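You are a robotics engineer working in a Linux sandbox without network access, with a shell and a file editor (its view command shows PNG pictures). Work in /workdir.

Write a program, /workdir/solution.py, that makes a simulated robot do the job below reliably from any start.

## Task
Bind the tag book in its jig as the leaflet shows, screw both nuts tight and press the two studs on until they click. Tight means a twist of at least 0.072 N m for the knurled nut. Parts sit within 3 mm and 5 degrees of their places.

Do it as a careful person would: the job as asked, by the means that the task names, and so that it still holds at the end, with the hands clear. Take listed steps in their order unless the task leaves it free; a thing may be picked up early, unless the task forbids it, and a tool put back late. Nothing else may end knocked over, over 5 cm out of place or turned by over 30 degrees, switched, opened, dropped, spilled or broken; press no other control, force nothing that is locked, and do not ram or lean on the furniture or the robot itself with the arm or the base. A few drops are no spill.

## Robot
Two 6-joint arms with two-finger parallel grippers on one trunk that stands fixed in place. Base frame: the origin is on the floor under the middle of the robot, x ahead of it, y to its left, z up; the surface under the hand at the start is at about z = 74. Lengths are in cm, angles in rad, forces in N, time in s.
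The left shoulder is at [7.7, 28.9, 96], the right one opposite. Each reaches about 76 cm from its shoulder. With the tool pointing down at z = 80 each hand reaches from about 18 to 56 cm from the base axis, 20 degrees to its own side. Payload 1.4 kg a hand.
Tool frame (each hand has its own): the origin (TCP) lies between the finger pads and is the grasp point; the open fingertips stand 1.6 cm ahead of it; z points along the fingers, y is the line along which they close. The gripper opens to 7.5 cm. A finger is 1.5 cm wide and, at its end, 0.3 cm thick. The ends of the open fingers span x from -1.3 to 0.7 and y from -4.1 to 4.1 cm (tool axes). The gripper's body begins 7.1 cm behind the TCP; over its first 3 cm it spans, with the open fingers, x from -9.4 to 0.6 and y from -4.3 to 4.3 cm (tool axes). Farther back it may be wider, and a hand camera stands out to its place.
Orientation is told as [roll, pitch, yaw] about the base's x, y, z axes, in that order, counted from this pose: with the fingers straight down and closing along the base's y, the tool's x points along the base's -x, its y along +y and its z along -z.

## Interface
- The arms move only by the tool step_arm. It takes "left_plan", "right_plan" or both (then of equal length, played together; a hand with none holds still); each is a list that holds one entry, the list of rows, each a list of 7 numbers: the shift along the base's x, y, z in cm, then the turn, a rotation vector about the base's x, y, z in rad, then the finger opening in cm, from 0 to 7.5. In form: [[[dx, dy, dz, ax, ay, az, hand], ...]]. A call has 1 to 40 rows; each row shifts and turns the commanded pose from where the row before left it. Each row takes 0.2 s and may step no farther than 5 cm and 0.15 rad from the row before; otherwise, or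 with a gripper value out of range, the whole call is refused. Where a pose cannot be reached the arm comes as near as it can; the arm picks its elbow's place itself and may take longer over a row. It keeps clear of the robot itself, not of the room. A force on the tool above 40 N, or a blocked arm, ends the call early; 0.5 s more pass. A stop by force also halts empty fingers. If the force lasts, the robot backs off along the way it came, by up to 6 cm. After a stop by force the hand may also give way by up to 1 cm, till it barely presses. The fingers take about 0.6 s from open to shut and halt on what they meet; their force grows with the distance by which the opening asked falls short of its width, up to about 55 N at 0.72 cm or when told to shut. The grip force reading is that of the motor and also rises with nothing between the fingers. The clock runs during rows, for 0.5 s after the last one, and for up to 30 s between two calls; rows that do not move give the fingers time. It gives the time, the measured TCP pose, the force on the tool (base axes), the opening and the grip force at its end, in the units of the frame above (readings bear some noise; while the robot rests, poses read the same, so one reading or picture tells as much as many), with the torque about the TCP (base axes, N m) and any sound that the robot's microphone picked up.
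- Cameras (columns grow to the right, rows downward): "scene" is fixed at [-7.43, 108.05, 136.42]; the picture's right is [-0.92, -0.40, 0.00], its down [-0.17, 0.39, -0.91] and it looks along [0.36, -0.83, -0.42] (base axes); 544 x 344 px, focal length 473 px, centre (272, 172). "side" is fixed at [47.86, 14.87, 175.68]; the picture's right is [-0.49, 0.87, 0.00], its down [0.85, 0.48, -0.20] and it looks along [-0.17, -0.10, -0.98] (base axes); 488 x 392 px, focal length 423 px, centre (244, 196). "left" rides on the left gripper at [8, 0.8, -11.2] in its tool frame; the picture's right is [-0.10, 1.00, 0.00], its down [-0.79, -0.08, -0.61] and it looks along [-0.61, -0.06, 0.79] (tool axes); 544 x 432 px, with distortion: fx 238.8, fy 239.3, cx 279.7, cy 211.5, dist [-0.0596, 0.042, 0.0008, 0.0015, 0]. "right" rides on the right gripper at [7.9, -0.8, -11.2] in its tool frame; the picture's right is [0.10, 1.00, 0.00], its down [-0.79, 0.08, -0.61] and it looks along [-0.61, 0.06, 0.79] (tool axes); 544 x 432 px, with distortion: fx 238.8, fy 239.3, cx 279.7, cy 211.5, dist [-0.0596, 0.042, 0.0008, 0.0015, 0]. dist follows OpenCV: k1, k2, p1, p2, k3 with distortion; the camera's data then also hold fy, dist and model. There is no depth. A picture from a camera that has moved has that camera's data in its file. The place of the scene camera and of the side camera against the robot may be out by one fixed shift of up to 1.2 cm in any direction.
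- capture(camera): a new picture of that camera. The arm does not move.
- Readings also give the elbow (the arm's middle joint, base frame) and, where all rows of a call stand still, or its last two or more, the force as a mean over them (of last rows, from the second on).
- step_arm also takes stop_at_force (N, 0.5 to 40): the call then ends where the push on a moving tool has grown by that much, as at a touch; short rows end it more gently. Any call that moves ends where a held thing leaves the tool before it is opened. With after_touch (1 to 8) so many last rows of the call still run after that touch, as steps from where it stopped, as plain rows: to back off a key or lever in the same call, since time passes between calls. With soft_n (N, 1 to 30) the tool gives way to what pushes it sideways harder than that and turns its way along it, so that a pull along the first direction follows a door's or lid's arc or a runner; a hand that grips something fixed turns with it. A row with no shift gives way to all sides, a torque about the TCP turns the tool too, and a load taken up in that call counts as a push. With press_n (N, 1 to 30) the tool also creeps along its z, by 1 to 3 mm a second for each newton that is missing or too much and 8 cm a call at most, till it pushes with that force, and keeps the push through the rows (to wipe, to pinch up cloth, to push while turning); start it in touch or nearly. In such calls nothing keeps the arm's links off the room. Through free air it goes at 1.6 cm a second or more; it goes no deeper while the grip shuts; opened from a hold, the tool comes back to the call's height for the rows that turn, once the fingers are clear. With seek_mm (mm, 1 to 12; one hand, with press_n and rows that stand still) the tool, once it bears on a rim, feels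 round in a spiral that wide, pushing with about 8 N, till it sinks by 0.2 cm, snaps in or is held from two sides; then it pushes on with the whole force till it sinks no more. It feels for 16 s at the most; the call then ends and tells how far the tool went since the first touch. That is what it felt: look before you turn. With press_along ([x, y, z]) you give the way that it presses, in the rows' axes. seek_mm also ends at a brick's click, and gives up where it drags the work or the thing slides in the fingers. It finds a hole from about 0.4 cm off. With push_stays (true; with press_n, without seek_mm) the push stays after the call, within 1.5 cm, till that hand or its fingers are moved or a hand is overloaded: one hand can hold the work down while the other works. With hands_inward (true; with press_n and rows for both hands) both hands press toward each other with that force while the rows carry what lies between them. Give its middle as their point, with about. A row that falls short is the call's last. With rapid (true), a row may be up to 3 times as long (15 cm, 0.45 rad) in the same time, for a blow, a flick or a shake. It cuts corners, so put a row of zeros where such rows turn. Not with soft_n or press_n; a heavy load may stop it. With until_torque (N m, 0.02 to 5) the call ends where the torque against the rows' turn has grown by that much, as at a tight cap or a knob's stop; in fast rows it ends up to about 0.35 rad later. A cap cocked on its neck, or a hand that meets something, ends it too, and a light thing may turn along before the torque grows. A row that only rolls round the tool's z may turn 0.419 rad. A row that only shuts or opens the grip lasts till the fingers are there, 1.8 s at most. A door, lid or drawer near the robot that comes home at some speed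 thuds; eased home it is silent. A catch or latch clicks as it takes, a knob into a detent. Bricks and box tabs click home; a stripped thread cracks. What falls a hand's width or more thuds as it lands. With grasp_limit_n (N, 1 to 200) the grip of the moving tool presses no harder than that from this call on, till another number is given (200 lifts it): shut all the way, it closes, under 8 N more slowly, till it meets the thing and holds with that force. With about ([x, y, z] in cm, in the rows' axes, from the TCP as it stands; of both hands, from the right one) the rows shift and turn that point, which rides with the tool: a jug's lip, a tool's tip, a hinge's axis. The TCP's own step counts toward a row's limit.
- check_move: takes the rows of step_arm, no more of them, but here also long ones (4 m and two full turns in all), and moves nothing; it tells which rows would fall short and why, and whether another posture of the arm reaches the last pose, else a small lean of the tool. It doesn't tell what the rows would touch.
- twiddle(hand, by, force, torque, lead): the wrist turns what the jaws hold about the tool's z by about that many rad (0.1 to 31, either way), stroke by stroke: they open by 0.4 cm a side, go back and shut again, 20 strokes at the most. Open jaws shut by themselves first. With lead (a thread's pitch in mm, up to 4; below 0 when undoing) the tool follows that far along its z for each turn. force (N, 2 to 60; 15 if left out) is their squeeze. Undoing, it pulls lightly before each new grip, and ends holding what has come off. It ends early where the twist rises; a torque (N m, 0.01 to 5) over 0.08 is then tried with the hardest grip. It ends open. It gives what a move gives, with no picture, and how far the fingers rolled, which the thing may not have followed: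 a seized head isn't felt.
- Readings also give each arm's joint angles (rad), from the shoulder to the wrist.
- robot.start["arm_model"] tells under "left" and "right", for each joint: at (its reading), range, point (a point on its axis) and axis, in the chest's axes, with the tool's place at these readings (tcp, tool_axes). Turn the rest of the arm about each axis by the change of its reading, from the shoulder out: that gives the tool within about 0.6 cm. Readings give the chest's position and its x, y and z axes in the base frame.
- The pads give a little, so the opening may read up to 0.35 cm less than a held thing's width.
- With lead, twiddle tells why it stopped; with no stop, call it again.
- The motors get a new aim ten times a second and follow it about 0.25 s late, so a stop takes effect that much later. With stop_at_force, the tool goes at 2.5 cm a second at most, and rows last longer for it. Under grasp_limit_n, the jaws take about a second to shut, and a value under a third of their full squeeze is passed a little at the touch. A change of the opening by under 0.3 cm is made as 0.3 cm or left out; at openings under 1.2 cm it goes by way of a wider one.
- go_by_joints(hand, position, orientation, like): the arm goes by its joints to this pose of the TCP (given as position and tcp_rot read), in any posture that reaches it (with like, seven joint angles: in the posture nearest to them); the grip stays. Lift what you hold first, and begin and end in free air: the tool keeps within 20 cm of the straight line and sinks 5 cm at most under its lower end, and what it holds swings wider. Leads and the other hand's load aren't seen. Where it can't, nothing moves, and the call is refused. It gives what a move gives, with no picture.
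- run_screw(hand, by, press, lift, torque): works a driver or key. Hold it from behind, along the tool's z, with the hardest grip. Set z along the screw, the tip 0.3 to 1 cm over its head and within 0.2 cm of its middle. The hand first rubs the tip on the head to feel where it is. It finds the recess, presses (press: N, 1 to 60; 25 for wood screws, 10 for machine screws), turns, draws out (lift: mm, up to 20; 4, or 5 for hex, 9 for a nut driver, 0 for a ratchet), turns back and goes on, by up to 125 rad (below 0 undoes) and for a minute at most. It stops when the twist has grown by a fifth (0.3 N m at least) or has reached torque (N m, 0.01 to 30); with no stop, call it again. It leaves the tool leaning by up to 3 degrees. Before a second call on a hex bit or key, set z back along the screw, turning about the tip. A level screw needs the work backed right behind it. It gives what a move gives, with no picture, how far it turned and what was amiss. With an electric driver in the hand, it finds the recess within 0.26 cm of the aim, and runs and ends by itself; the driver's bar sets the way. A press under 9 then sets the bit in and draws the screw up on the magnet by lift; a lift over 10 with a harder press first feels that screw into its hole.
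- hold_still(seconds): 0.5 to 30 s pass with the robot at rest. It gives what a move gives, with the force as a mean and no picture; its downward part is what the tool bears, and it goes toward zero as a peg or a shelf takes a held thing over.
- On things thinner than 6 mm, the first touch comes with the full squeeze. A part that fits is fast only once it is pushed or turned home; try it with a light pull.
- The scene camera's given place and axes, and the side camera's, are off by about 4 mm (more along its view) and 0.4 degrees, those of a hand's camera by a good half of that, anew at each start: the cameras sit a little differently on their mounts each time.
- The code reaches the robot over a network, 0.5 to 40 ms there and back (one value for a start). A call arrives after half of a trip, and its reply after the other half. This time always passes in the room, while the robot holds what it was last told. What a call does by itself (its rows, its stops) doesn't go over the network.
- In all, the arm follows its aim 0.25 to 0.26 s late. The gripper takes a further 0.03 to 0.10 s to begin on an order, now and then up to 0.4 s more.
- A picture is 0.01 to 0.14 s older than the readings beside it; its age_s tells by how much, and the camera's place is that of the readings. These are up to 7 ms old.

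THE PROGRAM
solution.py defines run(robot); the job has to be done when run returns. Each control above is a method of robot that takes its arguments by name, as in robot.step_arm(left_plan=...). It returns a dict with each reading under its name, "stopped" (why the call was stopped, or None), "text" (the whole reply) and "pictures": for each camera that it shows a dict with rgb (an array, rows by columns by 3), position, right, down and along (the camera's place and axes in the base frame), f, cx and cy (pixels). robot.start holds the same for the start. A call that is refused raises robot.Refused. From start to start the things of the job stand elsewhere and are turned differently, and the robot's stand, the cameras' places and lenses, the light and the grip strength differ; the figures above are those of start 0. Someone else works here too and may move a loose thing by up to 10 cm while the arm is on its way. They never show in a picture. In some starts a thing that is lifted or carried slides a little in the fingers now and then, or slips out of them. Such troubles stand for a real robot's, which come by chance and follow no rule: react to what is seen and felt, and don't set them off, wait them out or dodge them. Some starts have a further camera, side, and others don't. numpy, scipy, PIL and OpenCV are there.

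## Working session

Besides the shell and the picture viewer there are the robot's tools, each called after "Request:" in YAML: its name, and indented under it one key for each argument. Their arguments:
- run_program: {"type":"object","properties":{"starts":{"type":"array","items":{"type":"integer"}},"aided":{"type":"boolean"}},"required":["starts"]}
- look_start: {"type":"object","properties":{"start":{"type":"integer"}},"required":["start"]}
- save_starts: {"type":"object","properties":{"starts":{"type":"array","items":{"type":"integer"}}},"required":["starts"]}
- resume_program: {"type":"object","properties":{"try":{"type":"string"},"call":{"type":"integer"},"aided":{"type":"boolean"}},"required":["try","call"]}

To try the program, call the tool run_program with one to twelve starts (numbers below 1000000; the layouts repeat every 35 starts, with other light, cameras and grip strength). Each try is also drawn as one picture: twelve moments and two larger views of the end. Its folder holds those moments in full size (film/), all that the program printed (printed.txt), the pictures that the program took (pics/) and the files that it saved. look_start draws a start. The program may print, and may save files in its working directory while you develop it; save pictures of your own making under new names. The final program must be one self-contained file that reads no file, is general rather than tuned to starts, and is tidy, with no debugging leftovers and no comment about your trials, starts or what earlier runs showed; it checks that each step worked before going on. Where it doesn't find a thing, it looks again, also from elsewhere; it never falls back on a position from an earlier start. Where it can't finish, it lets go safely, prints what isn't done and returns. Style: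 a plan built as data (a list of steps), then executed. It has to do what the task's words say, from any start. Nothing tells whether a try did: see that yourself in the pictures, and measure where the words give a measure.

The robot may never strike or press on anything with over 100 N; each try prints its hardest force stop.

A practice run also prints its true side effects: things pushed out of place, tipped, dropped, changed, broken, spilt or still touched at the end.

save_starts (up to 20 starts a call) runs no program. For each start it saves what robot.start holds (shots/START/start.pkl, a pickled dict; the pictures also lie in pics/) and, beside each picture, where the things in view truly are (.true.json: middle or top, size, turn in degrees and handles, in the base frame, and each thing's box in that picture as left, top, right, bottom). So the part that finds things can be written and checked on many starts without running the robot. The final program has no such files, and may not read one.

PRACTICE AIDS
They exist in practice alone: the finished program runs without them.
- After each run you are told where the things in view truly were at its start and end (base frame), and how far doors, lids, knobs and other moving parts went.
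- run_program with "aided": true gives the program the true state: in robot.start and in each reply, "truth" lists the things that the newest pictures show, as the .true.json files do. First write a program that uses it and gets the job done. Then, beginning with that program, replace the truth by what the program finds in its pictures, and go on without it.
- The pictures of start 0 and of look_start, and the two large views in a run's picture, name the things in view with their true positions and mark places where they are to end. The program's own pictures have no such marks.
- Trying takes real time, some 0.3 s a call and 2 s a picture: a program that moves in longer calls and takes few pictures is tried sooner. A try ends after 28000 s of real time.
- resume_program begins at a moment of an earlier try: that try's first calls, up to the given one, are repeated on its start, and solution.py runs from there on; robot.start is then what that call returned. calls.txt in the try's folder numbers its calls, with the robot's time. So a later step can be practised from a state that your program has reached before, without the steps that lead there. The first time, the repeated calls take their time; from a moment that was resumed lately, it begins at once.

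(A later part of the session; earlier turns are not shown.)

```bash
cd /workdir; cat src/10_geometry.py src/20_shapes.py src/25_kinds.py; cat exp/dev.py build.sh
```

```text
# ---------------------------------------------------------------- geometry

X, Y, Z = np.eye(3)
DOWN = np.diag([-1.0, 1.0, -1.0])       # tool axes with the fingers straight down


def rotation(vector):
    return cv2.Rodrigues(np.asarray(vector, float).reshape(3, 1))[0]


def rotation_vector(matrix):
    return Rotation.from_matrix(matrix).as_rotvec()


def frame(origin=(0, 0, 0), axes=np.eye(3)):
    pose = np.eye(4)
    pose[:3, :3], pose[:3, 3] = axes, origin
    return pose


def upright(origin, yaw=0.0):
    return frame(origin, rotation(yaw * Z))


def inverse(pose):
    return frame(-pose[:3, :3].T @ pose[:3, 3], pose[:3, :3].T)


def carry(pose, points):
    return np.asarray(points, float) @ pose[:3, :3].T + pose[:3, 3]


def nudge(twist):
    """The small motion for a twist (shift, then rotation vector)."""
    return frame(twist[:3], rotation(twist[3:]))


def twist_of(pose):
    return np.r_[pose[:3, 3], rotation_vector(pose[:3, :3])]


def shifted(pose, by):
    return frame(pose[:3, 3] + by, pose[:3, :3])


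def difference(goal, pose):
    """Shift and turn, in the common outer axes, that take pose to goal."""
    return np.r_[goal[:3, 3] - pose[:3, 3], rotation_vector(goal[:3, :3] @ pose[:3, :3].T)]


def between(first, second, share):
    step = share * difference(second, first)
    return frame(first[:3, 3] + step[:3], rotation(step[3:]) @ first[:3, :3])


def yaw_of(pose):
    return np.arctan2(pose[1, 0] - pose[0, 1], pose[0, 0] + pose[1, 1])


def lean_of(pose):
    return np.arccos(np.clip(pose[2, 2], -1, 1))


def unit(vectors):
    return vectors / (np.linalg.norm(vectors, axis=-1, keepdims=True) + 1e-12)


def attitude(yaw, tilt):
    """Tool axes: tilted about the closing line (positive raises the camera), then turned about the vertical."""
    return rotation(yaw * Z) @ rotation(tilt * Y) @ DOWN


# ---------------------------------------------------------------- shapes
# An edge is sampled as rows of (point, direction).

def line(start, end, spacing=0.25):
    start, end = np.array(start, float), np.array(end, float)
    length = np.linalg.norm(end - start)
    margin = min(0.2, length / 3) / length
    shares = np.linspace(margin, 1 - margin, max(2, int(length / spacing)))[:, None]
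    return np.hstack([start + shares * (end - start), 0 * shares + unit(end - start)])


def oval(x, y, z, half_x, half_y=None, count=24):
    half_y = half_y or half_x
    angle = (np.arange(count) + 0.5) * 2 * np.pi / count
    along = unit(np.c_[-half_x * np.sin(angle), half_y * np.cos(angle), 0 * angle])
    return np.c_[x + half_x * np.cos(angle), y + half_y * np.sin(angle), z + 0 * angle, along]


class Prism:
    """An upright convex solid; its corners run anticlockwise."""

    def __init__(self, corners, foot, top, show=("top", "foot")):
        self.corners, self.foot, self.top, self.show = np.array(corners, float), foot, top, show
        ahead = np.roll(self.corners, -1, axis=0)
        outward = unit((ahead - self.corners)[:, ::-1] * [1, -1])
        self.normals = np.vstack([np.c_[outward, np.zeros(len(outward))], Z, -Z])
        self.levels = np.r_[(outward * self.corners).sum(1), top, -foot]
        sides = [line([*a, top], [*b, top]) for a, b in zip(self.corners, ahead) if show]
        self.rim = np.vstack(sides) if sides else np.zeros((0, 6))

    def hides(self, points, eye, margin):
        """Which points the solid, grown by margin, hides from the eye."""
        room = self.levels + margin - self.normals @ eye
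        rate = (points - eye) @ self.normals.T
        with np.errstate(divide="ignore", invalid="ignore"):
            share = room / rate
        enter = np.where(rate < 0, share, 0).max(1)
        leave = np.where(rate >= 0, share, 1).min(1)
        return enter < np.minimum(leave, 1)

    def edges(self, eye, focal):
        """The edges that face the eye and stand apart from each other in its picture."""
        sight = eye - self.rim[:, :3]
        distance = np.linalg.norm(sight, axis=1)
        outward = np.cross(self.rim[:, 3:], Z)
        side_px = (self.top - self.foot) * focal * (sight * outward).sum(1) / distance ** 2
        found = [self.rim[(side_px < 0.4) | (side_px > 2.5)]] if "top" in self.show else []
        if "foot" in self.show:
            found.append(self.rim[side_px > 2.5] - [0, 0, self.top - self.foot, 0, 0, 0])
        return found


class Drum(Prism):
    """An upright cylinder; its brim is the near half of its top edge."""

    def __init__(self, x, y, radius, foot, top, show=("top", "foot", "flanks")):
        super().__init__(oval(x, y, 0, radius, count=16)[:, :2], foot, top, ())
        self.middle, self.radius, self.show = np.array([x, y]), radius, show
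        self.rim = oval(x, y, top, radius, count=32)

    def edges(self, eye, focal):
        found = super().edges(eye, focal)
        towards = eye[:2] - self.middle
        if "brim" in self.show:
            found.append(self.rim[(self.rim[:, :2] - self.middle) @ towards > 0])
        away = np.linalg.norm(towards)
        if "flanks" in self.show and away > 0.25 * abs(eye[2] - self.top) + self.radius:
            for angle in np.arctan2(towards[1], towards[0]) + np.arccos(self.radius / away) * np.array([1, -1]):
                x, y = self.middle + self.radius * np.array([np.cos(angle), np.sin(angle)])
                found.append(line([x, y, self.foot], [x, y, self.top], 0.15))
        return found


class Dome:
    """The cap of a ball on the upright axis."""

    def __init__(self, radius, foot, top):
        self.foot, self.ball = foot, (radius ** 2 + (top - foot) ** 2) / (2 * (top - foot))
        self.middle, self.rim = (top - self.ball) * Z, oval(0, 0, foot, radius, count=32)

    def hides(self, points, eye, margin):
        sight = unit(eye - points)
        along = np.maximum(0, ((self.middle - points) * sight).sum(1))
        nearest = points + along[:, None] * sight
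        return (np.linalg.norm(nearest - self.middle, axis=1) < self.ball + margin / 6) & (nearest[:, 2] > self.foot)

    def edges(self, eye, focal):
        sight, share = unit(eye - self.middle), self.ball / np.linalg.norm(eye - self.middle)
        across = unit(np.cross(Z, sight))
        axes = np.array([across, np.cross(sight, across), sight])
        ring = oval(0, 0, share * self.ball, self.ball * np.sqrt(1 - share ** 2), count=40)
        ring = np.hstack([self.middle + ring[:, :3] @ axes, ring[:, 3:] @ axes])
        return [self.rim, ring[ring[:, 2] > self.foot]]


def block(x0, x1, y0, y1, foot, top, show=("top", "foot")):
    return Prism([(x0, y0), (x1, y0), (x1, y1), (x0, y1)], foot, top, show)


class Shape:
    """Solids and flat marks that move as one."""

    def __init__(self, solids, marks=()):
        self.solids, self.marks = list(solids), list(marks)
        self.middle = solids[0].rim[:, :3].mean(0)

    def hides(self, points, eye, margin):
        return np.any([solid.hides(points, eye, margin) for solid in self.solids], axis=0)

    def edges(self, eye, focal):
        found = np.vstack([edge for solid in self.solids for edge in solid.edges(eye, focal)] + self.marks)
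        return found[~self.hides(found[:, :3], eye, -0.03)]


# Frames: the jig's origin is on its plate midway between the posts; that of a page or bar is on its underside
# midway between the holes; y points from the tag's tip to its holes. Round parts have it in the middle of the foot.
TABLE, TRAY, PLATE = 74.0, 74.6, 75.4
POST_X, POST_TOP, THREAD = 1.9, 5.7, 0.9
BACK, SHEET, BAR, WIDTH = 0.4, 0.3, 0.8, 5.6
MIDDLE_PIN, TIP_PIN, PIN_TOP = -5.0, -9.2, 0.9
TAG = [(-2.8, 0.9), (-2.8, -10.3), (-1.6, -11.5), (1.6, -11.5), (2.8, -10.3), (2.8, 0.9)]


def holes(z):
    return [oval(x, 0, z, 0.27, count=12) for x in (-POST_X, POST_X)]


def button(z):
    return Drum(0, -9.1, 1.1, z, z + 0.74, ("top",))


JIG = Shape([block(-4.6, 4.6, -13.5, 2.9, -1.04, 0),
             block(2.85, 3.4, -8.8, -0.8, 0, 0.32, ("top",)), block(-3.4, -2.85, -8.8, -0.8, 0, 0.32, ("top",)),
             block(-1.4, 1.4, 0.95, 1.52, 0, 0.32, ("top",)), block(-1.4, 1.4, -12.12, -11.55, 0, 0.32, ("top",)),
             Prism(TAG, 0, BACK, ()), button(BACK)]
            + [Drum(x, 0, 0.23, BACK, POST_TOP - 0.15, ("flanks",)) for x in (-POST_X, POST_X)],
            [oval(0, -5.0, BACK, 2.0, 1.3, 40)])
PAGE = Shape([Prism(TAG, 0, SHEET), button(SHEET)], holes(SHEET))
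COVER = Shape([Prism(TAG, 0, SHEET)] + [Drum(0, y, 0.24, SHEET, 0.8, ("flanks",)) for y in (MIDDLE_PIN, TIP_PIN)],
              holes(SHEET) + [oval(x, TIP_PIN, SHEET, 0.66, count=16) for x in (-1.5, 1.5)]
              + [oval(1.53 * np.cos(a), MIDDLE_PIN + 1.53 * np.sin(a), SHEET, 0.2, count=6)
                 for a in np.arange(16) * np.pi / 8])
SPACER = Shape([block(-2.8, 2.8, -0.7, 0.7, 0, BAR)], holes(BAR))
NUT = Shape([Drum(0, 0, 0.75, 0, 1.14, ("foot", "flanks")), Dome(0.75, 1.14, 1.53)])
ROSE = Shape([Drum(0, 0, 1.26, 0, 0.92, ("brim", "foot", "flanks"))])
JEWEL = Shape([Drum(0, 0, 0.9, 0, 0.85), Dome(0.745, 0.85, 1.4)])

# A finger's outline in the tool frame, y counted outward from its pad: down its back, over its tip, up its slant.
FINGER = np.array([(0.64, 1.80, -3.74), (0.65, 1.13, -2.17), (0.63, 0.74, -1.21), (0.62, 0.53, 0.08),
                   (0.63, 0.25, 1.53), (0.54, 0.02, 1.55), (-0.39, 0.01, 1.52), (-0.64, 0.01, 1.38),
                   (-1.68, 0.00, 0.16), (-2.59, 0.06, -0.83), (-4.12, 0.17, -2.53)])
FINGER_ROOT = np.array([(0.65, 3.0, -6.0), (0.65, 3.0, -7.3), (0.65, 0.0, -7.3), (-7.0, 0.0, -5.6)])
GRIPPER_BODY = np.array([(0.7, -9.0, -6.3), (0.7, 9.0, -6.3), (-9.0, 9.0, -7.0), (-9.0, -9.0, -7.0),
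                         (-4.0, -9.0, -14.0), (-4.0, 9.0, -14.0)])


def finger_points(points, opening, side):
    return (points + [0, opening / 2, 0]) * [1, side, 1]


class Fingers:
    """The outline of both fingers as the hand's own camera sees it."""

    def __init__(self, opening):
        chains = [finger_points(FINGER, opening, side) for side in (-1, 1)]
        self.outline = np.vstack([line(a, b, 0.15) for chain in chains for a, b in zip(chain, chain[1:])])
        self.middle = np.zeros(3)

    def edges(self, eye, focal):
        return self.outline


# ---------------------------------------------------------------- kinds of thing

CELL = 0.25                             # of the plan views in which things are looked for


def tints(rgb):
    """Redness, blueness and brightness, on scales that a change of light only shifts."""
    logs = np.log(np.maximum(rgb, 0) + 8.0)
    return np.stack([logs[..., 0] - logs[..., 1], logs[..., 2] - logs[..., 1], logs.mean(-1)], -1)


def disc(radius, y=0.0):
    return oval(0, y, 0, radius)[:, :2]


class Kind:
    """A kind of thing. Its face is an outline seen from above, less a gap. Its tint, counted from the table's,
    lies in three ranges. sure is the share of its edges that a picture must back."""

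    def __init__(self, name, shape, ranges, height, width, outline=None, gap=None, sure=0.76):
        self.name, self.shape, self.height, self.width, self.sure = name, shape, height, width, sure
        self.tint, self.leeway = np.mean(ranges, axis=1), np.ptp(ranges, axis=1) / 2
        self.round = outline is None
        self.outline, self.gap = disc(width / 2) if self.round else np.array(outline), gap
        self.middle = np.r_[(self.outline.min(0) + self.outline.max(0)) / 2, 0]
        self.radius = np.linalg.norm(self.outline - self.middle[:2], axis=1).max()
        cells = np.argwhere(self.stencil(0)[0])
        self.face = np.c_[(cells - cells.max(0) / 2 - cells.min(0) / 2) * CELL + self.middle[:2], [height] * len(cells)]

    def likeness(self, tint):
        """From 0 to 1, for the tints of single pixels."""
        return np.exp(-0.5 * (((tint - self.tint) / np.hypot(0.04, 0.65 * self.leeway)) ** 2).sum(-1))

    def stencil(self, yaw):
        """The cells of a plan view that the face covers, and those of a band round it."""
        half = int(self.radius / CELL) + 5
        face = np.zeros((2 * half + 1, 2 * half + 1), np.uint8)
        for corners, value in ((self.outline, 1), (self.gap, 0)):
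            if corners is not None:
                cells = (corners - self.middle[:2]) @ rotation(yaw * Z)[:2, :2].T / CELL + half
                cv2.fillPoly(face, [np.round(16 * cells[:, ::-1]).astype(np.int32)], value, shift=4)
        narrow, wide = (cv2.getStructuringElement(cv2.MORPH_ELLIPSE, (size, size)) for size in (3, 9))
        band = cv2.dilate(face, wide) - cv2.dilate(face, narrow)
        return cv2.erode(face, narrow).astype(np.float32), band.astype(np.float32)


def page(name, *ranges):
    return Kind(name, PAGE, ranges, SHEET, WIDTH, TAG, disc(1.1, -9.1))


BINDING_JIG = Kind("jig", JIG, [(-0.24, -0.03), (0.1, 0.32), (-1.0, -0.1)], 0, 9.2, JIG.solids[0].corners,
                   np.array(TAG), sure=0.5)
SPACER_BAR = Kind("spacer bar", SPACER, [(-0.02, 0.34), (-0.17, 0.18), (-1.8, -0.3)], BAR, WIDTH,
                  SPACER.solids[0].corners, sure=0.7)
PINK_PAGE = page("pink page", (0.13, 0.34), (0.16, 0.32), (-0.6, 0.45))
CREAM_PAGE = page("cream page", (-0.08, 0.03), (0.01, 0.1), (-0.5, 0.55))
GOLD_PAGE = page("gold page", (0.04, 0.2), (-0.5, -0.22), (-0.9, 0.3))
FRONT_COVER = Kind("front cover", COVER, [(-0.88, -0.45), (0.08, 0.28), (-0.9, 0.1)], SHEET, WIDTH, TAG, sure=0.6)
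KNURLED_NUT = Kind("nut", NUT, [(0.0, 0.24), (-0.6, -0.14), (-1.2, 0.25)], 1.14, 1.5, sure=0.7)
ROSE_STUD = Kind("rose stud", ROSE, [(0.45, 0.98), (0.04, 0.34), (-1.8, -0.5)], 0.92, 2.8, sure=0.45)
JEWEL_STUD = Kind("jewel stud", JEWEL, [(-0.45, -0.05), (0.35, 0.82), (-1.2, -0.05)], 1.1, 1.8, sure=0.45)
PARTS = [SPACER_BAR, PINK_PAGE, CREAM_PAGE, GOLD_PAGE, FRONT_COVER, KNURLED_NUT, ROSE_STUD, JEWEL_STUD]


# ---------------------------------------------------------------- dev only
import pickle, traceback, io, glob, time
np.set_printoptions(linewidth=200, suppress=True, precision=2)
LOG = []; TAP = [None]
def note(kind_, **data): LOG.append(dict(kind=kind_, n=TAP[0].n, wall=time.time(), cpu=time.process_time(), **data))
def named(x): return next((k for k, v in globals().items() if v is x and k.isupper()), None)
class Tap:
    def __init__(s, robot): s.robot, s.start, s.Refused, s.n = robot, robot.start, robot.Refused, 0; TAP[0] = s
    def __getattr__(s, name):
        f = getattr(s.robot, name)
        def call(**kw):
            if s.n > MOST: raise RuntimeError('too long')
            r = f(**kw); s.n += 1
            note('call', name=name, kw=kw, r={k: v for k, v in r.items() if k not in ('pictures', 'text')},
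                 cams={c: {k: v for k, v in p.items() if k != 'rgb'} for c, p in r.get('pictures', {}).items()})
            return r
        return call
def peek(hand):
    if 'truth' not in hand.robot.start: return None
    return [(t['name'], t['centre'], t['yaw']) for t in hand.robot.capture(camera=hand.side).get('truth', []) if t['name'] == 'back cover' or (t['name'] == 'knurled nut' and t['centre'][2] > 78)]
_look, _fit, _loose, _peck, _adjust = Hand.look, Picture.fit, Picture.fit_loose, Hand.peck, Hand.adjust
def look(self):
    P = _look(self); P.n, P.mount, P.opening = self.robot.n, self.mount, self.opening
    note('look', side=self.side, camera=P.camera, mount=self.mount, opening=self.opening, tint=self.table_tint, by=traceback.extract_stack()[-2].name); return P
def fit(self, shape, expected, spread, reach, others=(), tries=12):
    f = _fit(self, shape, expected, spread, reach, others, tries)
    if hasattr(self, 'n'):
        b = inverse(self.camera)
        note('fit', shape=named(shape), pose=b @ f.pose, guess=b @ expected, backed=f.backed, count=f.count, others=[(named(s), b @ p) for s, p in others], mount=self.mount, opening=self.opening, camera=self.camera, by=[fr.name for fr in traceback.extract_stack()[-5:-1] if fr.name[0] != '<' and fr.name != 'loose'][-2:]); LOG[-1]['n'] = self.n
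    return f
def loose(self, kind, *a):
    f = _loose(self, kind, *a); LOG[-1].update(what=kind.name, alike=float(f.backed > 0)); return f
def peck(self, goal, depth, rubs, first=0):
    n = self.robot.n; ok = _peck(self, goal, depth, rubs, first)
    note('peck', what=self.load.name, ok=ok, calls=self.robot.n - n, miss=difference(self.pose, goal), rubs=sum(e['kind'] == 'rub' and e['n'] > n for e in LOG[-80:]), most=rubs); return ok
_rub = Arm.rub
def rub(self, *a): z = self.pose[2, 3]; _rub(self, *a); note('rub', force=self.rubbing, z=z, goal=a[0][2, 3])
def adjust(self, views): r = _adjust(self, views); note('adjust', side=self.side, misfit=r, offsets=self.offsets, jig=self.jig); return r
Hand.look, Picture.fit, Picture.fit_loose, Hand.peck, Hand.adjust, Arm.rub = look, fit, loose, peck, adjust, rub
def freeze(job):
    class P(pickle.Pickler):
        def persistent_id(s, o): return 'robot' if o is TAP[0] else named(o) if isinstance(o, Kind) else None
        def reducer_override(s, o):
            if isinstance(o, (Job, Hand, Fit, Sighting)): return (dict, ([('cls', type(o).__name__)] + [(k, v) for k, v in o.__dict__.items() if k != 'reply'],))
            return NotImplemented
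    b = io.BytesIO(); P(b).dump(job); return b.getvalue()
def thaw(blob):
    class U(pickle.Unpickler):
        def persistent_load(s, i): return TAP[0] if i == 'robot' else globals()[i]
    def build(o):
        if isinstance(o, dict) and 'cls' in o:
            x = object.__new__(globals()[o['cls']]); x.__dict__.update({k: build(v) for k, v in o.items() if k != 'cls'}); return x
        return type(o)(map(build, o)) if isinstance(o, (list, tuple)) else o
    return build(U(io.BytesIO(blob)).load())
RESUME = None; UNTIL = 99; MOST = 1300
def main(robot):
    first = 0
    if RESUME:
        first = RESUME[1]; job = thaw([e for e in pickle.load(open(glob.glob('/workdir/runs/%s*/log.pkl' % RESUME[0])[0], 'rb')) if e['kind'] == 'step' and e['index'] == first][0]['state'])
    else: job = Job(robot)
    for k, (text, action, *args) in list(enumerate(PLAN))[first:UNTIL]:
        note('step', index=k, text=text, state=freeze(job))
        if not job.attempt(text, action, args): break
    note('step', index=k + 1, text='end', state=freeze(job)); print('done', robot.n)
def run(robot):
    tap = Tap(robot); t = time.time()
    note('start', r={k: v for k, v in robot.start.items() if k != 'pictures'})
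    try: main(tap)
    except Exception: note('error', text=traceback.format_exc()); print([e['text'] for e in LOG if e['kind'] == 'step'][-1:], tap.n, traceback.format_exc()[-300:])
    finally: print('%d s' % (time.time() - t)); pickle.dump(LOG, open('log.pkl', 'wb'))
#!/bin/bash
# usage: build.sh [python lines]  -> dev build
cd /workdir; (cat src/[0-6]*.py exp/dev.py; for l in "$@"; do echo "$l"; done) > solution.py; python3 -m py_compile solution.py && wc -l solution.py
```

```bash
cd /workdir/tools; cat lib.py ev.py sm.py tr.py; python sm.py 024 | cut -c1-220
```

```text
import glob,pickle,json,sys
for f in sorted(glob.glob('/workdir/src/[0-8]*.py')): exec(compile(open(f).read(),f,'exec'))
np.set_printoptions(linewidth=200,suppress=True,precision=3)
def start(s): return pickle.load(open(f'/workdir/shots/{s}/start.pkl','rb'))
def truth(s):
    T={}
    for f in glob.glob(f'/workdir/shots/{s}/pics/*.true.json'):
        for t in json.load(open(f))['things']: T[(t['name'],tuple(t['centre']))]=t
    return list(T.values())
def campose(p): return frame(p['position'],Rotation.from_matrix(np.array([p['right'],p['down'],p['along']]).T).as_matrix())
def toolpose(r,h): return frame(r[h+'_position'],Rotation.from_euler('xyz',r[h+'_tcp_rot']).as_matrix()@DOWN)
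def overlay(pic,items,box=None,s=4):
    box=box or (0,0,pic.width,pic.height)
    im=pic.rgb.copy(); im[pic.blind>0]+=[25,0,0]
    im=cv2.resize(np.clip(im,0,255).astype(np.uint8)[box[1]:box[3],box[0]:box[2],::-1],None,fx=s,fy=s,interpolation=cv2.INTER_CUBIC)
    for k,it in enumerate(items):
        uv=it if isinstance(it,np.ndarray) else pic.outline(*it)[1]
        for u in uv: cv2.circle(im,tuple(np.round((u-box[:2]+0.5)*s-0.5).astype(int).tolist()),1,[(0,255,0),(255,0,255),(255,255,0),(0,0,255)][k%4],-1)
    return im
def grid(ims,cols,out):
    H=max(i.shape[0] for i in ims);W=max(i.shape[1] for i in ims)
    ims=[cv2.copyMakeBorder(i,0,H-i.shape[0],0,W-i.shape[1],0) for i in ims]
    while len(ims)%cols: ims.append(ims[0]*0)
    cv2.imwrite(out,np.vstack([np.hstack(ims[i:i+cols]) for i in range(0,len(ims),cols)]))
class Fake:
    def __init__(s,st): s.start=st
def folder(run): return glob.glob('/workdir/runs/%s/'%(run.replace(':','_start') if ':' in run else run+'*'))[0]
def log(run): return pickle.load(open(folder(run)+'log.pkl','rb'))
def pictures(run,L=None):
    """call number -> Picture"""
    L=L or log(run); d=folder(run); out={}
    caps=[e for e in L if e['kind']=='call' and e['name']=='capture']
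    fs=sorted(f for f in glob.glob(d+'pics/*.png') if not f.split('/')[-1].startswith('000'))
    fs.sort(key=lambda f:int(f.split('/')[-1].split('_')[0]))
    fs=fs[len(fs)-len(caps):]
    return {e['n']:(f,e['cams'][e['kw']['camera']]) for e,f in zip(caps,fs)}
def load(pic,mount=None,opening=None):
    P=Picture(dict(pic[1],rgb=cv2.imread(pic[0])[:,:,::-1].copy()))
    if mount is not None: P.blank_gripper(mount,opening)
    return P
def showfit(pics,e,s=4,half=90):
    P=load(pics[e['n']],e['mount'],e['opening']); it=(globals()[e['shape']],e['pose'],[(globals()[a],b) for a,b in e['others']])
    uv=P.outline(*it)[1]; c=((uv.min(0)+uv.max(0))/2).astype(int) if len(uv) else np.array([272,216]); c=np.clip(c,half,[P.width-half,P.height-half])
    im=overlay(P,[it],(c[0]-half,c[1]-half,c[0]+half,c[1]+half),s)[::-1,::-1].copy()
    cv2.putText(im,'%d %s %.2f'%(e['n'],e['shape'],e['backed']),(3,16),0,0.55,(0,0,255),2); return im
import io
def state(run,index):
    L=log(run); blob=[e for e in L if e['kind']=='step' and e['index']==index][0]['state']
    class U(pickle.Unpickler):
        def persistent_load(s,i): return None if i=='robot' else globals()[i]
    def build(o):
        if isinstance(o,dict) and 'cls' in o:
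            x=object.__new__(globals()[o['cls']]); x.__dict__.update({k:build(v) for k,v in o.items() if k!='cls'}); x.__dict__.setdefault('shift',np.zeros(3)); return x
        return type(o)(map(build,o)) if isinstance(o,(list,tuple)) else o
    return build(U(io.BytesIO(blob)).load())
from lib import *
# ev.py run [from to] : events of a run
L=log(sys.argv[1]); a,b=(map(int,sys.argv[2:4]) if len(sys.argv)>3 else (0,1e9)); kinds=sys.argv[4].split(',') if len(sys.argv)>4 else None
np.set_printoptions(precision=1)
U=np.array([10,10,10,1e3,1e3,1e3])
for e in L:
    k=e['kind']
    if not a<=e['n']<=b or (kinds and k not in kinds): continue
    if k=='step': print('==',e['n'],e['text'])
    elif k=='fit' and ('search' not in e['by'] or (kinds and 'search' in kinds and e['backed']>.45)): print(' ',e['n'],e['by'][-1][:10],e.get('what',e['shape']),'%.2f/%d'%(e['backed'],e['count']),'%.2f'%e['alike'] if 'alike' in e else '',(e['camera']@e['pose'])[:3,3].round(2).tolist(),(twist_of(inverse(e['guess'])@e['pose'])*U).round().astype(int).tolist())
    elif k=='peck': print(' ',e['n'],'PECK',e['what'],e['ok'],'calls',e['calls'],'rubs',e['rubs'],(e['miss']*U).round(1))
    elif k=='confirm': print(' ',e['n'],'CONFIRM',e['name'],(e['astray']*U).round(1),np.round(e['backed'],2).tolist())
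    elif k=='adjust': print(' ',e['n'],'adjust',e['side'],'%.2f'%e['misfit'],(e['offsets']*1e3).round(),e['jig'][:3,3].round(2).tolist())
    elif k=='probe': print(' ',e['n'],'probe %.2f turns %.2f'%(e['twist'],e['turned']/6.283),(e['lag']*1e3).round(),[(t[1][2],t[2]) for t in e['truth'] or []])
    elif k=='call' and (e['r'].get('stopped') or e['r'].get('heard')): print(' ',e['n'],'STOP',e['r'].get('stopped'),e['r'].get('heard'))
    elif k in('press','error','trouble'): print(' ',e['n'],k,{a:str(b)[-200:] for a,b in e.items() if a not in('kind','n')})
from lib import *
# sm.py NNN [starts]: summary of a batch
for d in sorted(glob.glob('/workdir/runs/%s_start*'%sys.argv[1])):
    r=d.split('start')[-1]
    if len(sys.argv)>2 and r not in sys.argv[2:]: continue
    L=log(sys.argv[1]+':'+r); out=[]
    for e in L:
        k=e['kind']
        if k=='step': out.append('|%d@%d'%(e['index'],e['n']))
        elif k=='peck': out.append(('s' if e['most']>6 else '')+('' if e['ok'] else '!')+str(e['rubs']))
        elif k=='confirm': out.append('z%.1f/%.2f'%(e['astray'][2]*10,e['backed'][1]) if e['backed'][1] else 'none')
        elif k=='trouble': out.append('T%d'%e['n'])
        elif k=='press': out.append('P%d%s'%(e['push'],e['heard']))
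        elif k=='error': out.append('ERROR')
    c=[e for e in L if e['kind']=='call']
    print(r,' '.join(out),'| pics',sum(e['name']=='capture' for e in c),'wall %d cpu %d capwall %d'%(L[-1]['wall']-L[0]['wall'],L[-1]['cpu']-L[0]['cpu'],sum(b['wall']-a['wall'] for a,b in zip(L,L[1:]) if b.get('name')=='capture')),'t0',round(L[0]['wall']%1e4))
from lib import *
# tr.py run side from to : per-call trace of the read pose
L=log(sys.argv[1]); h=sys.argv[2]; last=None
for e in L:
    if e['kind']=='call' and e['name']!='capture' and int(sys.argv[3])<=e['n']<=int(sys.argv[4]):
        r=e['r']; p=np.array(r[h+'_position']); q=np.array(r[h+'_joint angles'])[MOVING]
        rows=np.array(e['kw'].get(h+'_plan',[[[0]*7]])[0])
        print(e['n'],e['name'][:4],len(rows),'cmd',(rows[:,:3].sum(0)*10).round(1),'d',None if last is None else ((p-last[0])*10).round(1),None if last is None else ((q-last[1])*1e3).round(0),'F',r[h+'_ft_force'],'T',r[h+'_ft_torque'],r[h+'_opening'],r['stopped'] or '',r.get('sound','')); last=p,q
19 |0@0 |1@26 0 s0 z-0.1/0.71 |2@79 0 s0 z2.6/0.86 |3@109 0 s2 z-0.4/0.74 |4@161 0 s2 z3.0/0.79 |5@208 0 s4 z-0.4/0.72 |6@237 0 s0 z2.1/0.78 |7@265 0 s0 z0.6/0.69 |8@293 0 s1 z1.7/0.79 |9@371 !0 !0 !0 !0 !0 !0 !0 !0 !0 !
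2 |0@0 |1@26 T46 z5.0/0.46 0 s!12 !3 !3 !3 !3 T164 z0.3/0.30 1 z-1.9/0.57 T212 z-1.2/0.47 T243 T264 |2@264 | pics 50 wall 675 cpu 31 capwall 62 t0 9392
35 |0@0 |1@26 0 s0 z0.9/0.80 |2@56 0 s1 z1.5/0.93 |3@82 0 s0 z0.3/0.83 |4@108 2 s0 z1.3/0.97 |5@160 0 s1 z0.9/0.77 |6@211 0 s0 z1.0/0.82 |7@241 0 s0 z0.8/0.77 |8@314 0 s!12 1 s!12 3 s3 z0.9/0.94 |9@417 0 T514 z2.5/0.95 z
36 |0@0 |1@25 !3 !3 2 s0 z0.9/0.83 |2@92 0 z1.5/0.90 |3@117 !3 !3 2 s1 z0.3/0.85 |4@194 0 z1.4/0.89 |5@241 0 s0 z0.6/0.74 |6@299 0 s0 z1.1/0.84 |7@334 2 z0.4/0.81 |8@379 0 s0 z0.2/0.92 |9@448 0 z0.5/0.92 |10@740 0 T840 z
38 |0@0 |1@25 0 s2 z-0.1/0.90 |2@78 !3 !3 !3 !3 0 s0 z1.3/0.93 |3@178 1 s!12 !3 0 s0 z-2.6/0.45 T282 z4.8/0.49 !3 !3 !3 !3 !3 !3 2 s2 z9.6/0.72 T394 z10.1/0.78 z8.7/0.79 T416 z10.9/0.79 z9.4/0.80 T439 z10.8/0.70 z8.5/0.7
44 |0@0 |1@25 T56 T72 T73 T74 T75 |2@75 | pics 19 wall 215 cpu 22 capwall 24 t0 9362
46 |0@0 |1@26 0 s0 z1.3/0.68 |2@71 0 s1 z1.7/0.85 |3@105 0 s3 z0.1/0.74 |4@134 0 s0 z1.9/0.91 |5@200 0 s2 z0.9/0.72 |6@230 0 s2 z1.3/0.85 |7@258 1 s0 z0.4/0.70 |8@312 0 s8 z1.5/0.87 |9@368 0 T454 none T503 T520 none T547
51 |0@0 |1@26 0 s1 z1.3/0.81 |2@58 2 s0 z1.4/0.93 |3@95 0 s3 z1.0/0.83 |4@124 0 s5 z1.2/0.91 |5@183 1 s0 z0.6/0.76 |6@245 0 s2 z1.1/0.82 |7@280 1 s3 z0.9/0.73 |8@334 0 s!12 2 s6 z1.6/0.93 |9@417 !0 !0 !0 !0 !0 !0 !0 !0 0
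53 |0@0 |1@26 0 s0 z1.0/0.82 |2@97 0 s0 z1.7/0.92 |3@131 !3 0 s0 z0.2/0.87 |4@199 0 s1 z1.4/0.95 |5@273 1 s0 z-0.1/0.85 |6@307 !3 !3 0 s0 z1.1/0.94 |7@367 0 s!12 0 s0 z-0.0/0.79 |8@447 !3 !3 !3 !3 2 s2 z1.3/0.91 |9@558 !
6 |0@0 |1@25 1 s0 z0.3/0.74 |2@52 0 s0 z2.4/0.85 |3@77 1 s3 z-0.3/0.67 |4@145 T210 none 0 s5 z3.1/0.83 |5@264 3 s4 z-1.2/0.62 |6@316 0 s0 z2.5/0.74 |7@344 1 s1 z-0.2/0.56 T380 z-0.0/0.62 z0.3/0.62 |8@390 !3 0 s3 z2.3/0.8
60 |0@0 |1@25 1 s0 z1.3/0.85 |2@92 0 s0 z1.9/0.88 |3@125 0 s2 z0.5/0.81 |4@161 0 s8 z2.1/0.95 |5@222 2 s4 z0.2/0.68 |6@261 0 s0 z1.8/0.89 |7@287 0 s0 z0.3/0.72 |8@340 0 s9 z1.2/0.89 |9@405 0 T563 z4.9/0.41 T593 z-0.2/0.3
67 |0@0 |1@26 0 s0 z-0.3/0.78 |2@74 0 s0 z2.6/0.85 |3@102 0 s0 z0.1/0.82 |4@160 0 s0 z2.8/0.90 |5@213 0 s0 z-0.7/0.69 |6@240 !3 0 s0 z2.1/0.79 |7@285 !3 1 s0 z0.3/0.80 |8@335 0 s!12 0 s2 z1.8/0.86 |9@421 0 z-0.2/0.84 |10
```

```bash
cd /workdir/tools; python ev.py 024:67 421 1300 probe,trouble,peck,confirm,call,step,press | cut -c1-200
```

```text
  421 CONFIRM front cover [ 0.4  0.8  1.8 -3.2 -3.1 -2.5] [0.99, 0.86]
== 421 screw the far nut tight
  468 PECK nut True calls 6 rubs 0 [-0.7  0.4 -2.6 17.1  1.7 -0.3]
  475 probe 0.06 turns 0.00 [-10. -42.  66. -43.  -9. -12.] [(81.4, -133.0), (78.2, -91.0)]
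  485 probe 0.04 turns 0.50 [-10. -48.  63. -47. -15. -10.] [(81.3, 48.0), (78.3, -91.0)]
  493 probe 0.08 turns 1.00 [-10. -46.  68. -53. -16. -11.] [(81.3, -130.0), (78.3, -91.0)]
  502 probe 0.05 turns 1.50 [-11. -41.  63. -49. -14. -11.] [(81.2, 51.0), (78.3, -91.0)]
  512 probe 0.12 turns 2.00 [-12. -44.  68. -51. -14. -12.] [(81.2, -127.0), (78.2, -91.0)]
  521 probe 0.04 turns 2.50 [-12. -41.  63. -50. -17. -13.] [(81.2, 54.0), (78.3, -91.0)]
  530 probe 0.05 turns 3.00 [-11. -47.  72. -58. -16. -11.] [(81.1, -124.0), (78.3, -91.0)]
  539 probe 0.05 turns 3.50 [-10. -46.  65. -53.  -9.  -8.] [(81.1, 56.0), (78.3, -91.0)]
  549 probe 0.06 turns 4.00 [-10. -47.  65. -54. -16. -16.] [(81.1, -122.0), (78.3, -91.0)]
  558 probe 0.08 turns 4.50 [-11. -46.  71. -58. -13. -12.] [(81.0, 60.0), (78.3, -91.0)]
  568 probe 0.08 turns 5.00 [-12. -42.  61. -50. -20. -13.] [(81.0, -119.0), (78.2, -91.0)]
  577 probe 0.08 turns 5.50 [-13. -47.  77. -63. -14. -14.] [(80.9, 61.0), (78.3, -91.0)]
  586 probe 0.24 turns 6.00 [-11. -46.  75. -65. -12. -33.] [(80.9, -27.0), (78.2, -91.0)]
  595 probe 0.17 turns 6.50 [-11. -43.  71. -59. -10. -27.] [(80.9, -34.0), (78.2, -91.0)]
  605 probe 0.25 turns 7.00 [-10. -42.  72. -62. -13. -28.] [(80.9, -59.0), (78.2, -91.0)]
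  609 CONFIRM nut [ 0.2  0.6 -0.2  0.   0.   0. ] [0.98, 0.84]
== 609 screw the near nut tight
  635 PECK nut False calls 8 rubs 0 [ 0.2  0.1 -1.   2.8  4.7 -2.7]
  645 PECK nut False calls 8 rubs 0 [-0.5  0.2 -1.4 -1.   3.7  0.6]
  652 PECK nut True calls 5 rubs 0 [-0.7  0.4 -4.5 -0.6  7.4  5.7]
  660 probe 0.08 turns 0.00 [-14. -35.  57. -43. -12. -17.] [(81.4, 155.0), (80.9, -59.0), (78.2, -91.0)]
  667 probe 0.09 turns 0.50 [ -1. -39.  63. -49.  -9. -13.] [(81.3, -25.0), (80.9, -58.0), (78.2, -90.0)]
  674 probe 0.04 turns 1.00 [-13. -40.  66. -51.  -9. -13.] [(81.3, 155.0), (80.9, -59.0), (78.2, -91.0)]
  681 probe 0.08 turns 1.50 [-13. -40.  64. -49. -10. -19.] [(81.3, -24.0), (80.9, -58.0), (78.3, -90.0)]
  688 probe 0.04 turns 2.00 [-12. -44.  70. -54.  -7. -18.] [(81.2, 157.0), (80.9, -59.0), (78.2, -91.0)]
  695 probe 0.06 turns 2.50 [  0. -43.  72. -56.  -8. -13.] [(81.2, -23.0), (80.9, -59.0), (78.2, -91.0)]
  702 probe 0.07 turns 3.00 [-12. -45.  74. -58.  -8. -12.] [(81.1, 158.0), (80.9, -58.0), (78.2, -91.0)]
  712 probe 0.03 turns 3.50 [-13. -47.  78. -68. -10. -11.] [(81.1, -22.0), (80.9, -59.0), (78.3, -91.0)]
  720 probe 0.10 turns 4.00 [-12. -41.  66. -58.  -8. -13.] [(81.1, 159.0), (80.9, -58.0), (78.2, -90.0)]
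  728 probe 0.06 turns 4.50 [-14. -42.  70. -61. -12. -11.] [(81.0, -21.0), (80.9, -58.0), (78.2, -91.0)]
  736 probe 0.07 turns 5.00 [-12. -39.  64. -60.  -8. -10.] [(81.0, 160.0), (80.9, -59.0), (78.3, -91.0)]
  745 probe 0.09 turns 5.50 [-14. -43.  71. -70. -14. -14.] [(80.9, -20.0), (80.9, -59.0), (78.2, -91.0)]
  754 probe 0.24 turns 6.00 [-11. -44.  69. -68.  -8. -33.] [(80.9, -151.0), (80.9, -59.0), (78.2, -91.0)]
  755 STOP stopped in row 29 (left hand): the held thing left the tool; the commanded pose is now the measured one None
  755 trouble {'wall': '1798342793.0549881', 'cpu': '42.26629881', 'text': 'the left arm stopped: stopped in row 29 (left hand): the held thing left the tool; the commanded pose is now the measured on
  765 CONFIRM nut [-0.2 -0.1 -0.5 -0.1  0.  -0. ] [0.97, 0.92]
  781 probe 0.29 turns 0.00 [  4. -21.  13. -25.   2. -43.] [(80.9, 114.0), (80.9, -59.0), (78.2, -91.0)]
  791 probe 0.23 turns 0.50 [  4. -21.   9. -18.  11. -34.] [(80.9, 114.0), (80.9, -59.0), (78.3, -91.0)]
  799 probe 0.28 turns 1.00 [  2. -27.  18. -25.   3. -35.] [(80.9, 114.0), (80.9, -59.0), (78.3, -91.0)]
  807 probe 0.33 turns 1.50 [  5. -28.  20. -27.   8. -33.] [(80.9, 115.0), (80.9, -59.0), (78.3, -91.0)]
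  815 probe 0.27 turns 2.00 [  5. -28.  18. -22.  12. -32.] [(80.9, 115.0), (80.9, -59.0), (78.3, -91.0)]
  825 probe 0.33 turns 2.50 [  5. -24.  14. -18.  13. -38.] [(80.9, 123.0), (80.9, -59.0), (78.2, -91.0)]
  826 STOP stopped in row 27 (left hand): the held thing left the tool; the commanded pose is now the measured one None
  826 trouble {'wall': '1798343158.268968', 'cpu': '43.803922942', 'text': 'the left arm stopped: stopped in row 27 (left hand): the held thing left the tool; the commanded pose is now the measured on
  836 CONFIRM nut [-0.3 -0.1  0.1 -0.1  0.   0. ] [1.0, 0.91]
  851 probe 0.30 turns 0.00 [ 11. -23.  16. -20.  -1. -35.] [(80.9, 120.0), (80.9, -61.0), (78.3, -93.0)]
  861 probe 0.32 turns 0.50 [ -0. -23.  24. -29.  -1. -38.] [(80.9, 121.0), (80.9, -61.0), (78.2, -93.0)]
  869 probe 0.28 turns 1.00 [ -2. -30.  27. -30.  -2. -46.] [(80.9, 121.0), (80.9, -61.0), (78.2, -93.0)]
  878 probe 0.28 turns 1.50 [ -3. -27.  21. -25.  -5. -45.] [(80.9, 121.0), (80.9, -61.0), (78.2, -93.0)]
  888 probe 0.32 turns 2.00 [ -4. -31.  26. -31.  -4. -44.] [(80.9, 121.0), (80.9, -61.0), (78.2, -93.0)]
  897 probe 0.33 turns 2.50 [ -4. -34.  34. -35.  -2. -45.] [(80.9, 122.0), (80.9, -61.0), (78.2, -93.0)]
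  906 probe 0.35 turns 3.00 [ -6. -32.  32. -34.  -3. -47.] [(80.9, 124.0), (80.9, -61.0), (78.3, -93.0)]
  916 probe 0.32 turns 3.50 [ -7. -29.  28. -32.  -6. -51.] [(80.9, 124.0), (80.9, -61.0), (78.2, -93.0)]
  925 probe 0.35 turns 4.00 [ -7. -30.  31. -35.  -6. -51.] [(80.9, 125.0), (80.9, -61.0), (78.2, -93.0)]
  934 probe 0.31 turns 4.50 [ -9. -36.  34. -34.  -6. -49.] [(80.9, 127.0), (80.9, -61.0), (78.2, -94.0)]
  943 probe 0.32 turns 5.00 [ -9. -31.  27. -25. -10. -50.] [(80.9, 130.0), (80.9, -61.0), (78.2, -94.0)]
  953 probe 0.27 turns 5.50 [ -9. -33.  32. -29. -11. -46.] [(80.9, 133.0), (80.9, -61.0), (78.2, -94.0)]
  963 probe 0.18 turns 6.00 [-11. -30.  24. -21. -12. -41.] [(80.9, 138.0), (80.9, -61.0), (78.2, -94.0)]
  973 probe 0.20 turns 6.50 [-10. -32.  25. -19. -13. -37.] [(80.9, 140.0), (80.9, -61.0), (78.2, -94.0)]
  983 probe 0.26 turns 7.00 [-10. -29.  23. -18. -11. -45.] [(80.9, 134.0), (80.9, -61.0), (78.2, -94.0)]
  993 probe 0.23 turns 7.50 [-10. -30.  25. -17. -11. -40.] [(80.9, 137.0), (80.9, -61.0), (78.2, -94.0)]
  1003 probe 0.18 turns 8.00 [-12. -38.  37. -28. -16. -39.] [(80.9, 138.0), (80.9, -61.0), (78.2, -94.0)]
  1013 probe 0.16 turns 8.50 [-11. -36.  34. -29. -14. -33.] [(80.9, 140.0), (80.9, -61.0), (78.2, -94.0)]
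  1017 CONFIRM nut [-0.2  0.5 -0.1 -0.   0.   0. ] [0.95, 0.89]
== 1017 press on the rose stud
  1043 PECK rose stud True calls 6 rubs 0 [-0.8  0.4 -3.4 64.  68.3 -6.4]
  1048 STOP None snap
  1048 press {'wall': '1798344184.4804406', 'cpu': '48.077808588', 'push': '20', 'heard': 'snap'}
  1052 CONFIRM rose stud [-0.4 -0.4 -1.6  0.   0.  -0. ] [0.98, 0.7]
== 1052 press on the jewel stud
  1114 PECK jewel stud False calls 3 rubs 0 [-0.1 -0.2  0.3  1.4 10.2  0.9]
  1122 PECK jewel stud False calls 6 rubs 0 [  0.2  -0.3   0.8 -49.4 -33.9  -1.7]
  1127 PECK jewel stud False calls 3 rubs 0 [ -0.3  -0.1   1.6 -50.7 -36.7  -2.2]
  1132 PECK jewel stud False calls 3 rubs 0 [ -1.6   1.3  -2.5 -34.2 -35.1   1.7]
  1138 PECK jewel stud False calls 4 rubs 0 [ -1.7   2.1   0.8 -49.  -38.7  -1.4]
  1142 PECK jewel stud False calls 2 rubs 0 [ -2.3   2.4  -0.7 -47.6 -48.3   4.2]
  1156 PECK jewel stud False calls 10 rubs 0 [-1.1  0.8 -0.7 -6.  18.8  2. ]
  1160 PECK jewel stud False calls 2 rubs 0 [ -1.5   1.    0.6 -25.5  -2.4  -1.2]
  1173 PECK jewel stud False calls 11 rubs 0 [ -0.9   1.3  -0.6 -33.2   2.5  -0.4]
  1188 PECK jewel stud False calls 11 rubs 0 [  0.2  -0.5  -0.5   3.9 -12.3  -1.1]
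  1198 PECK jewel stud False calls 8 rubs 0 [  0.6  -0.6  -0.7  -3.1 -19.5   3. ]
  1204 PECK jewel stud False calls 4 rubs 0 [  0.8  -1.3  -0.4  -2.6 -27.2   0.2]
  1212 PECK jewel stud False calls 6 rubs 0 [  0.4  -0.1  -0.8   8.7 -30.5   0. ]
  1213 trouble {'wall': '1798344548.6620886', 'cpu': '54.681481382', 'text': 'the jewel stud does not go on'}
  1228 CONFIRM jewel stud [-273.2 -314.2 -753.9   -1.1  -11.2   65.7] [1.0, 0.0]
  1258 PECK jewel stud False calls 3 rubs 0 [ 1.6 -1.4  0.8  8.5 -0.5 -5.2]
  1270 PECK jewel stud True calls 6 rubs 0 [-0.4  0.2 -3.1  4.1  3.2  1.9]
  1274 STOP None snap
  1274 press {'wall': '1798344655.0856314', 'cpu': '57.221742972', 'push': '16', 'heard': 'snap'}
  1278 CONFIRM jewel stud [-0.6 -1.7 -0.   0.1 -0.1 -0. ] [1.0, 0.71]
== 1278 end
```

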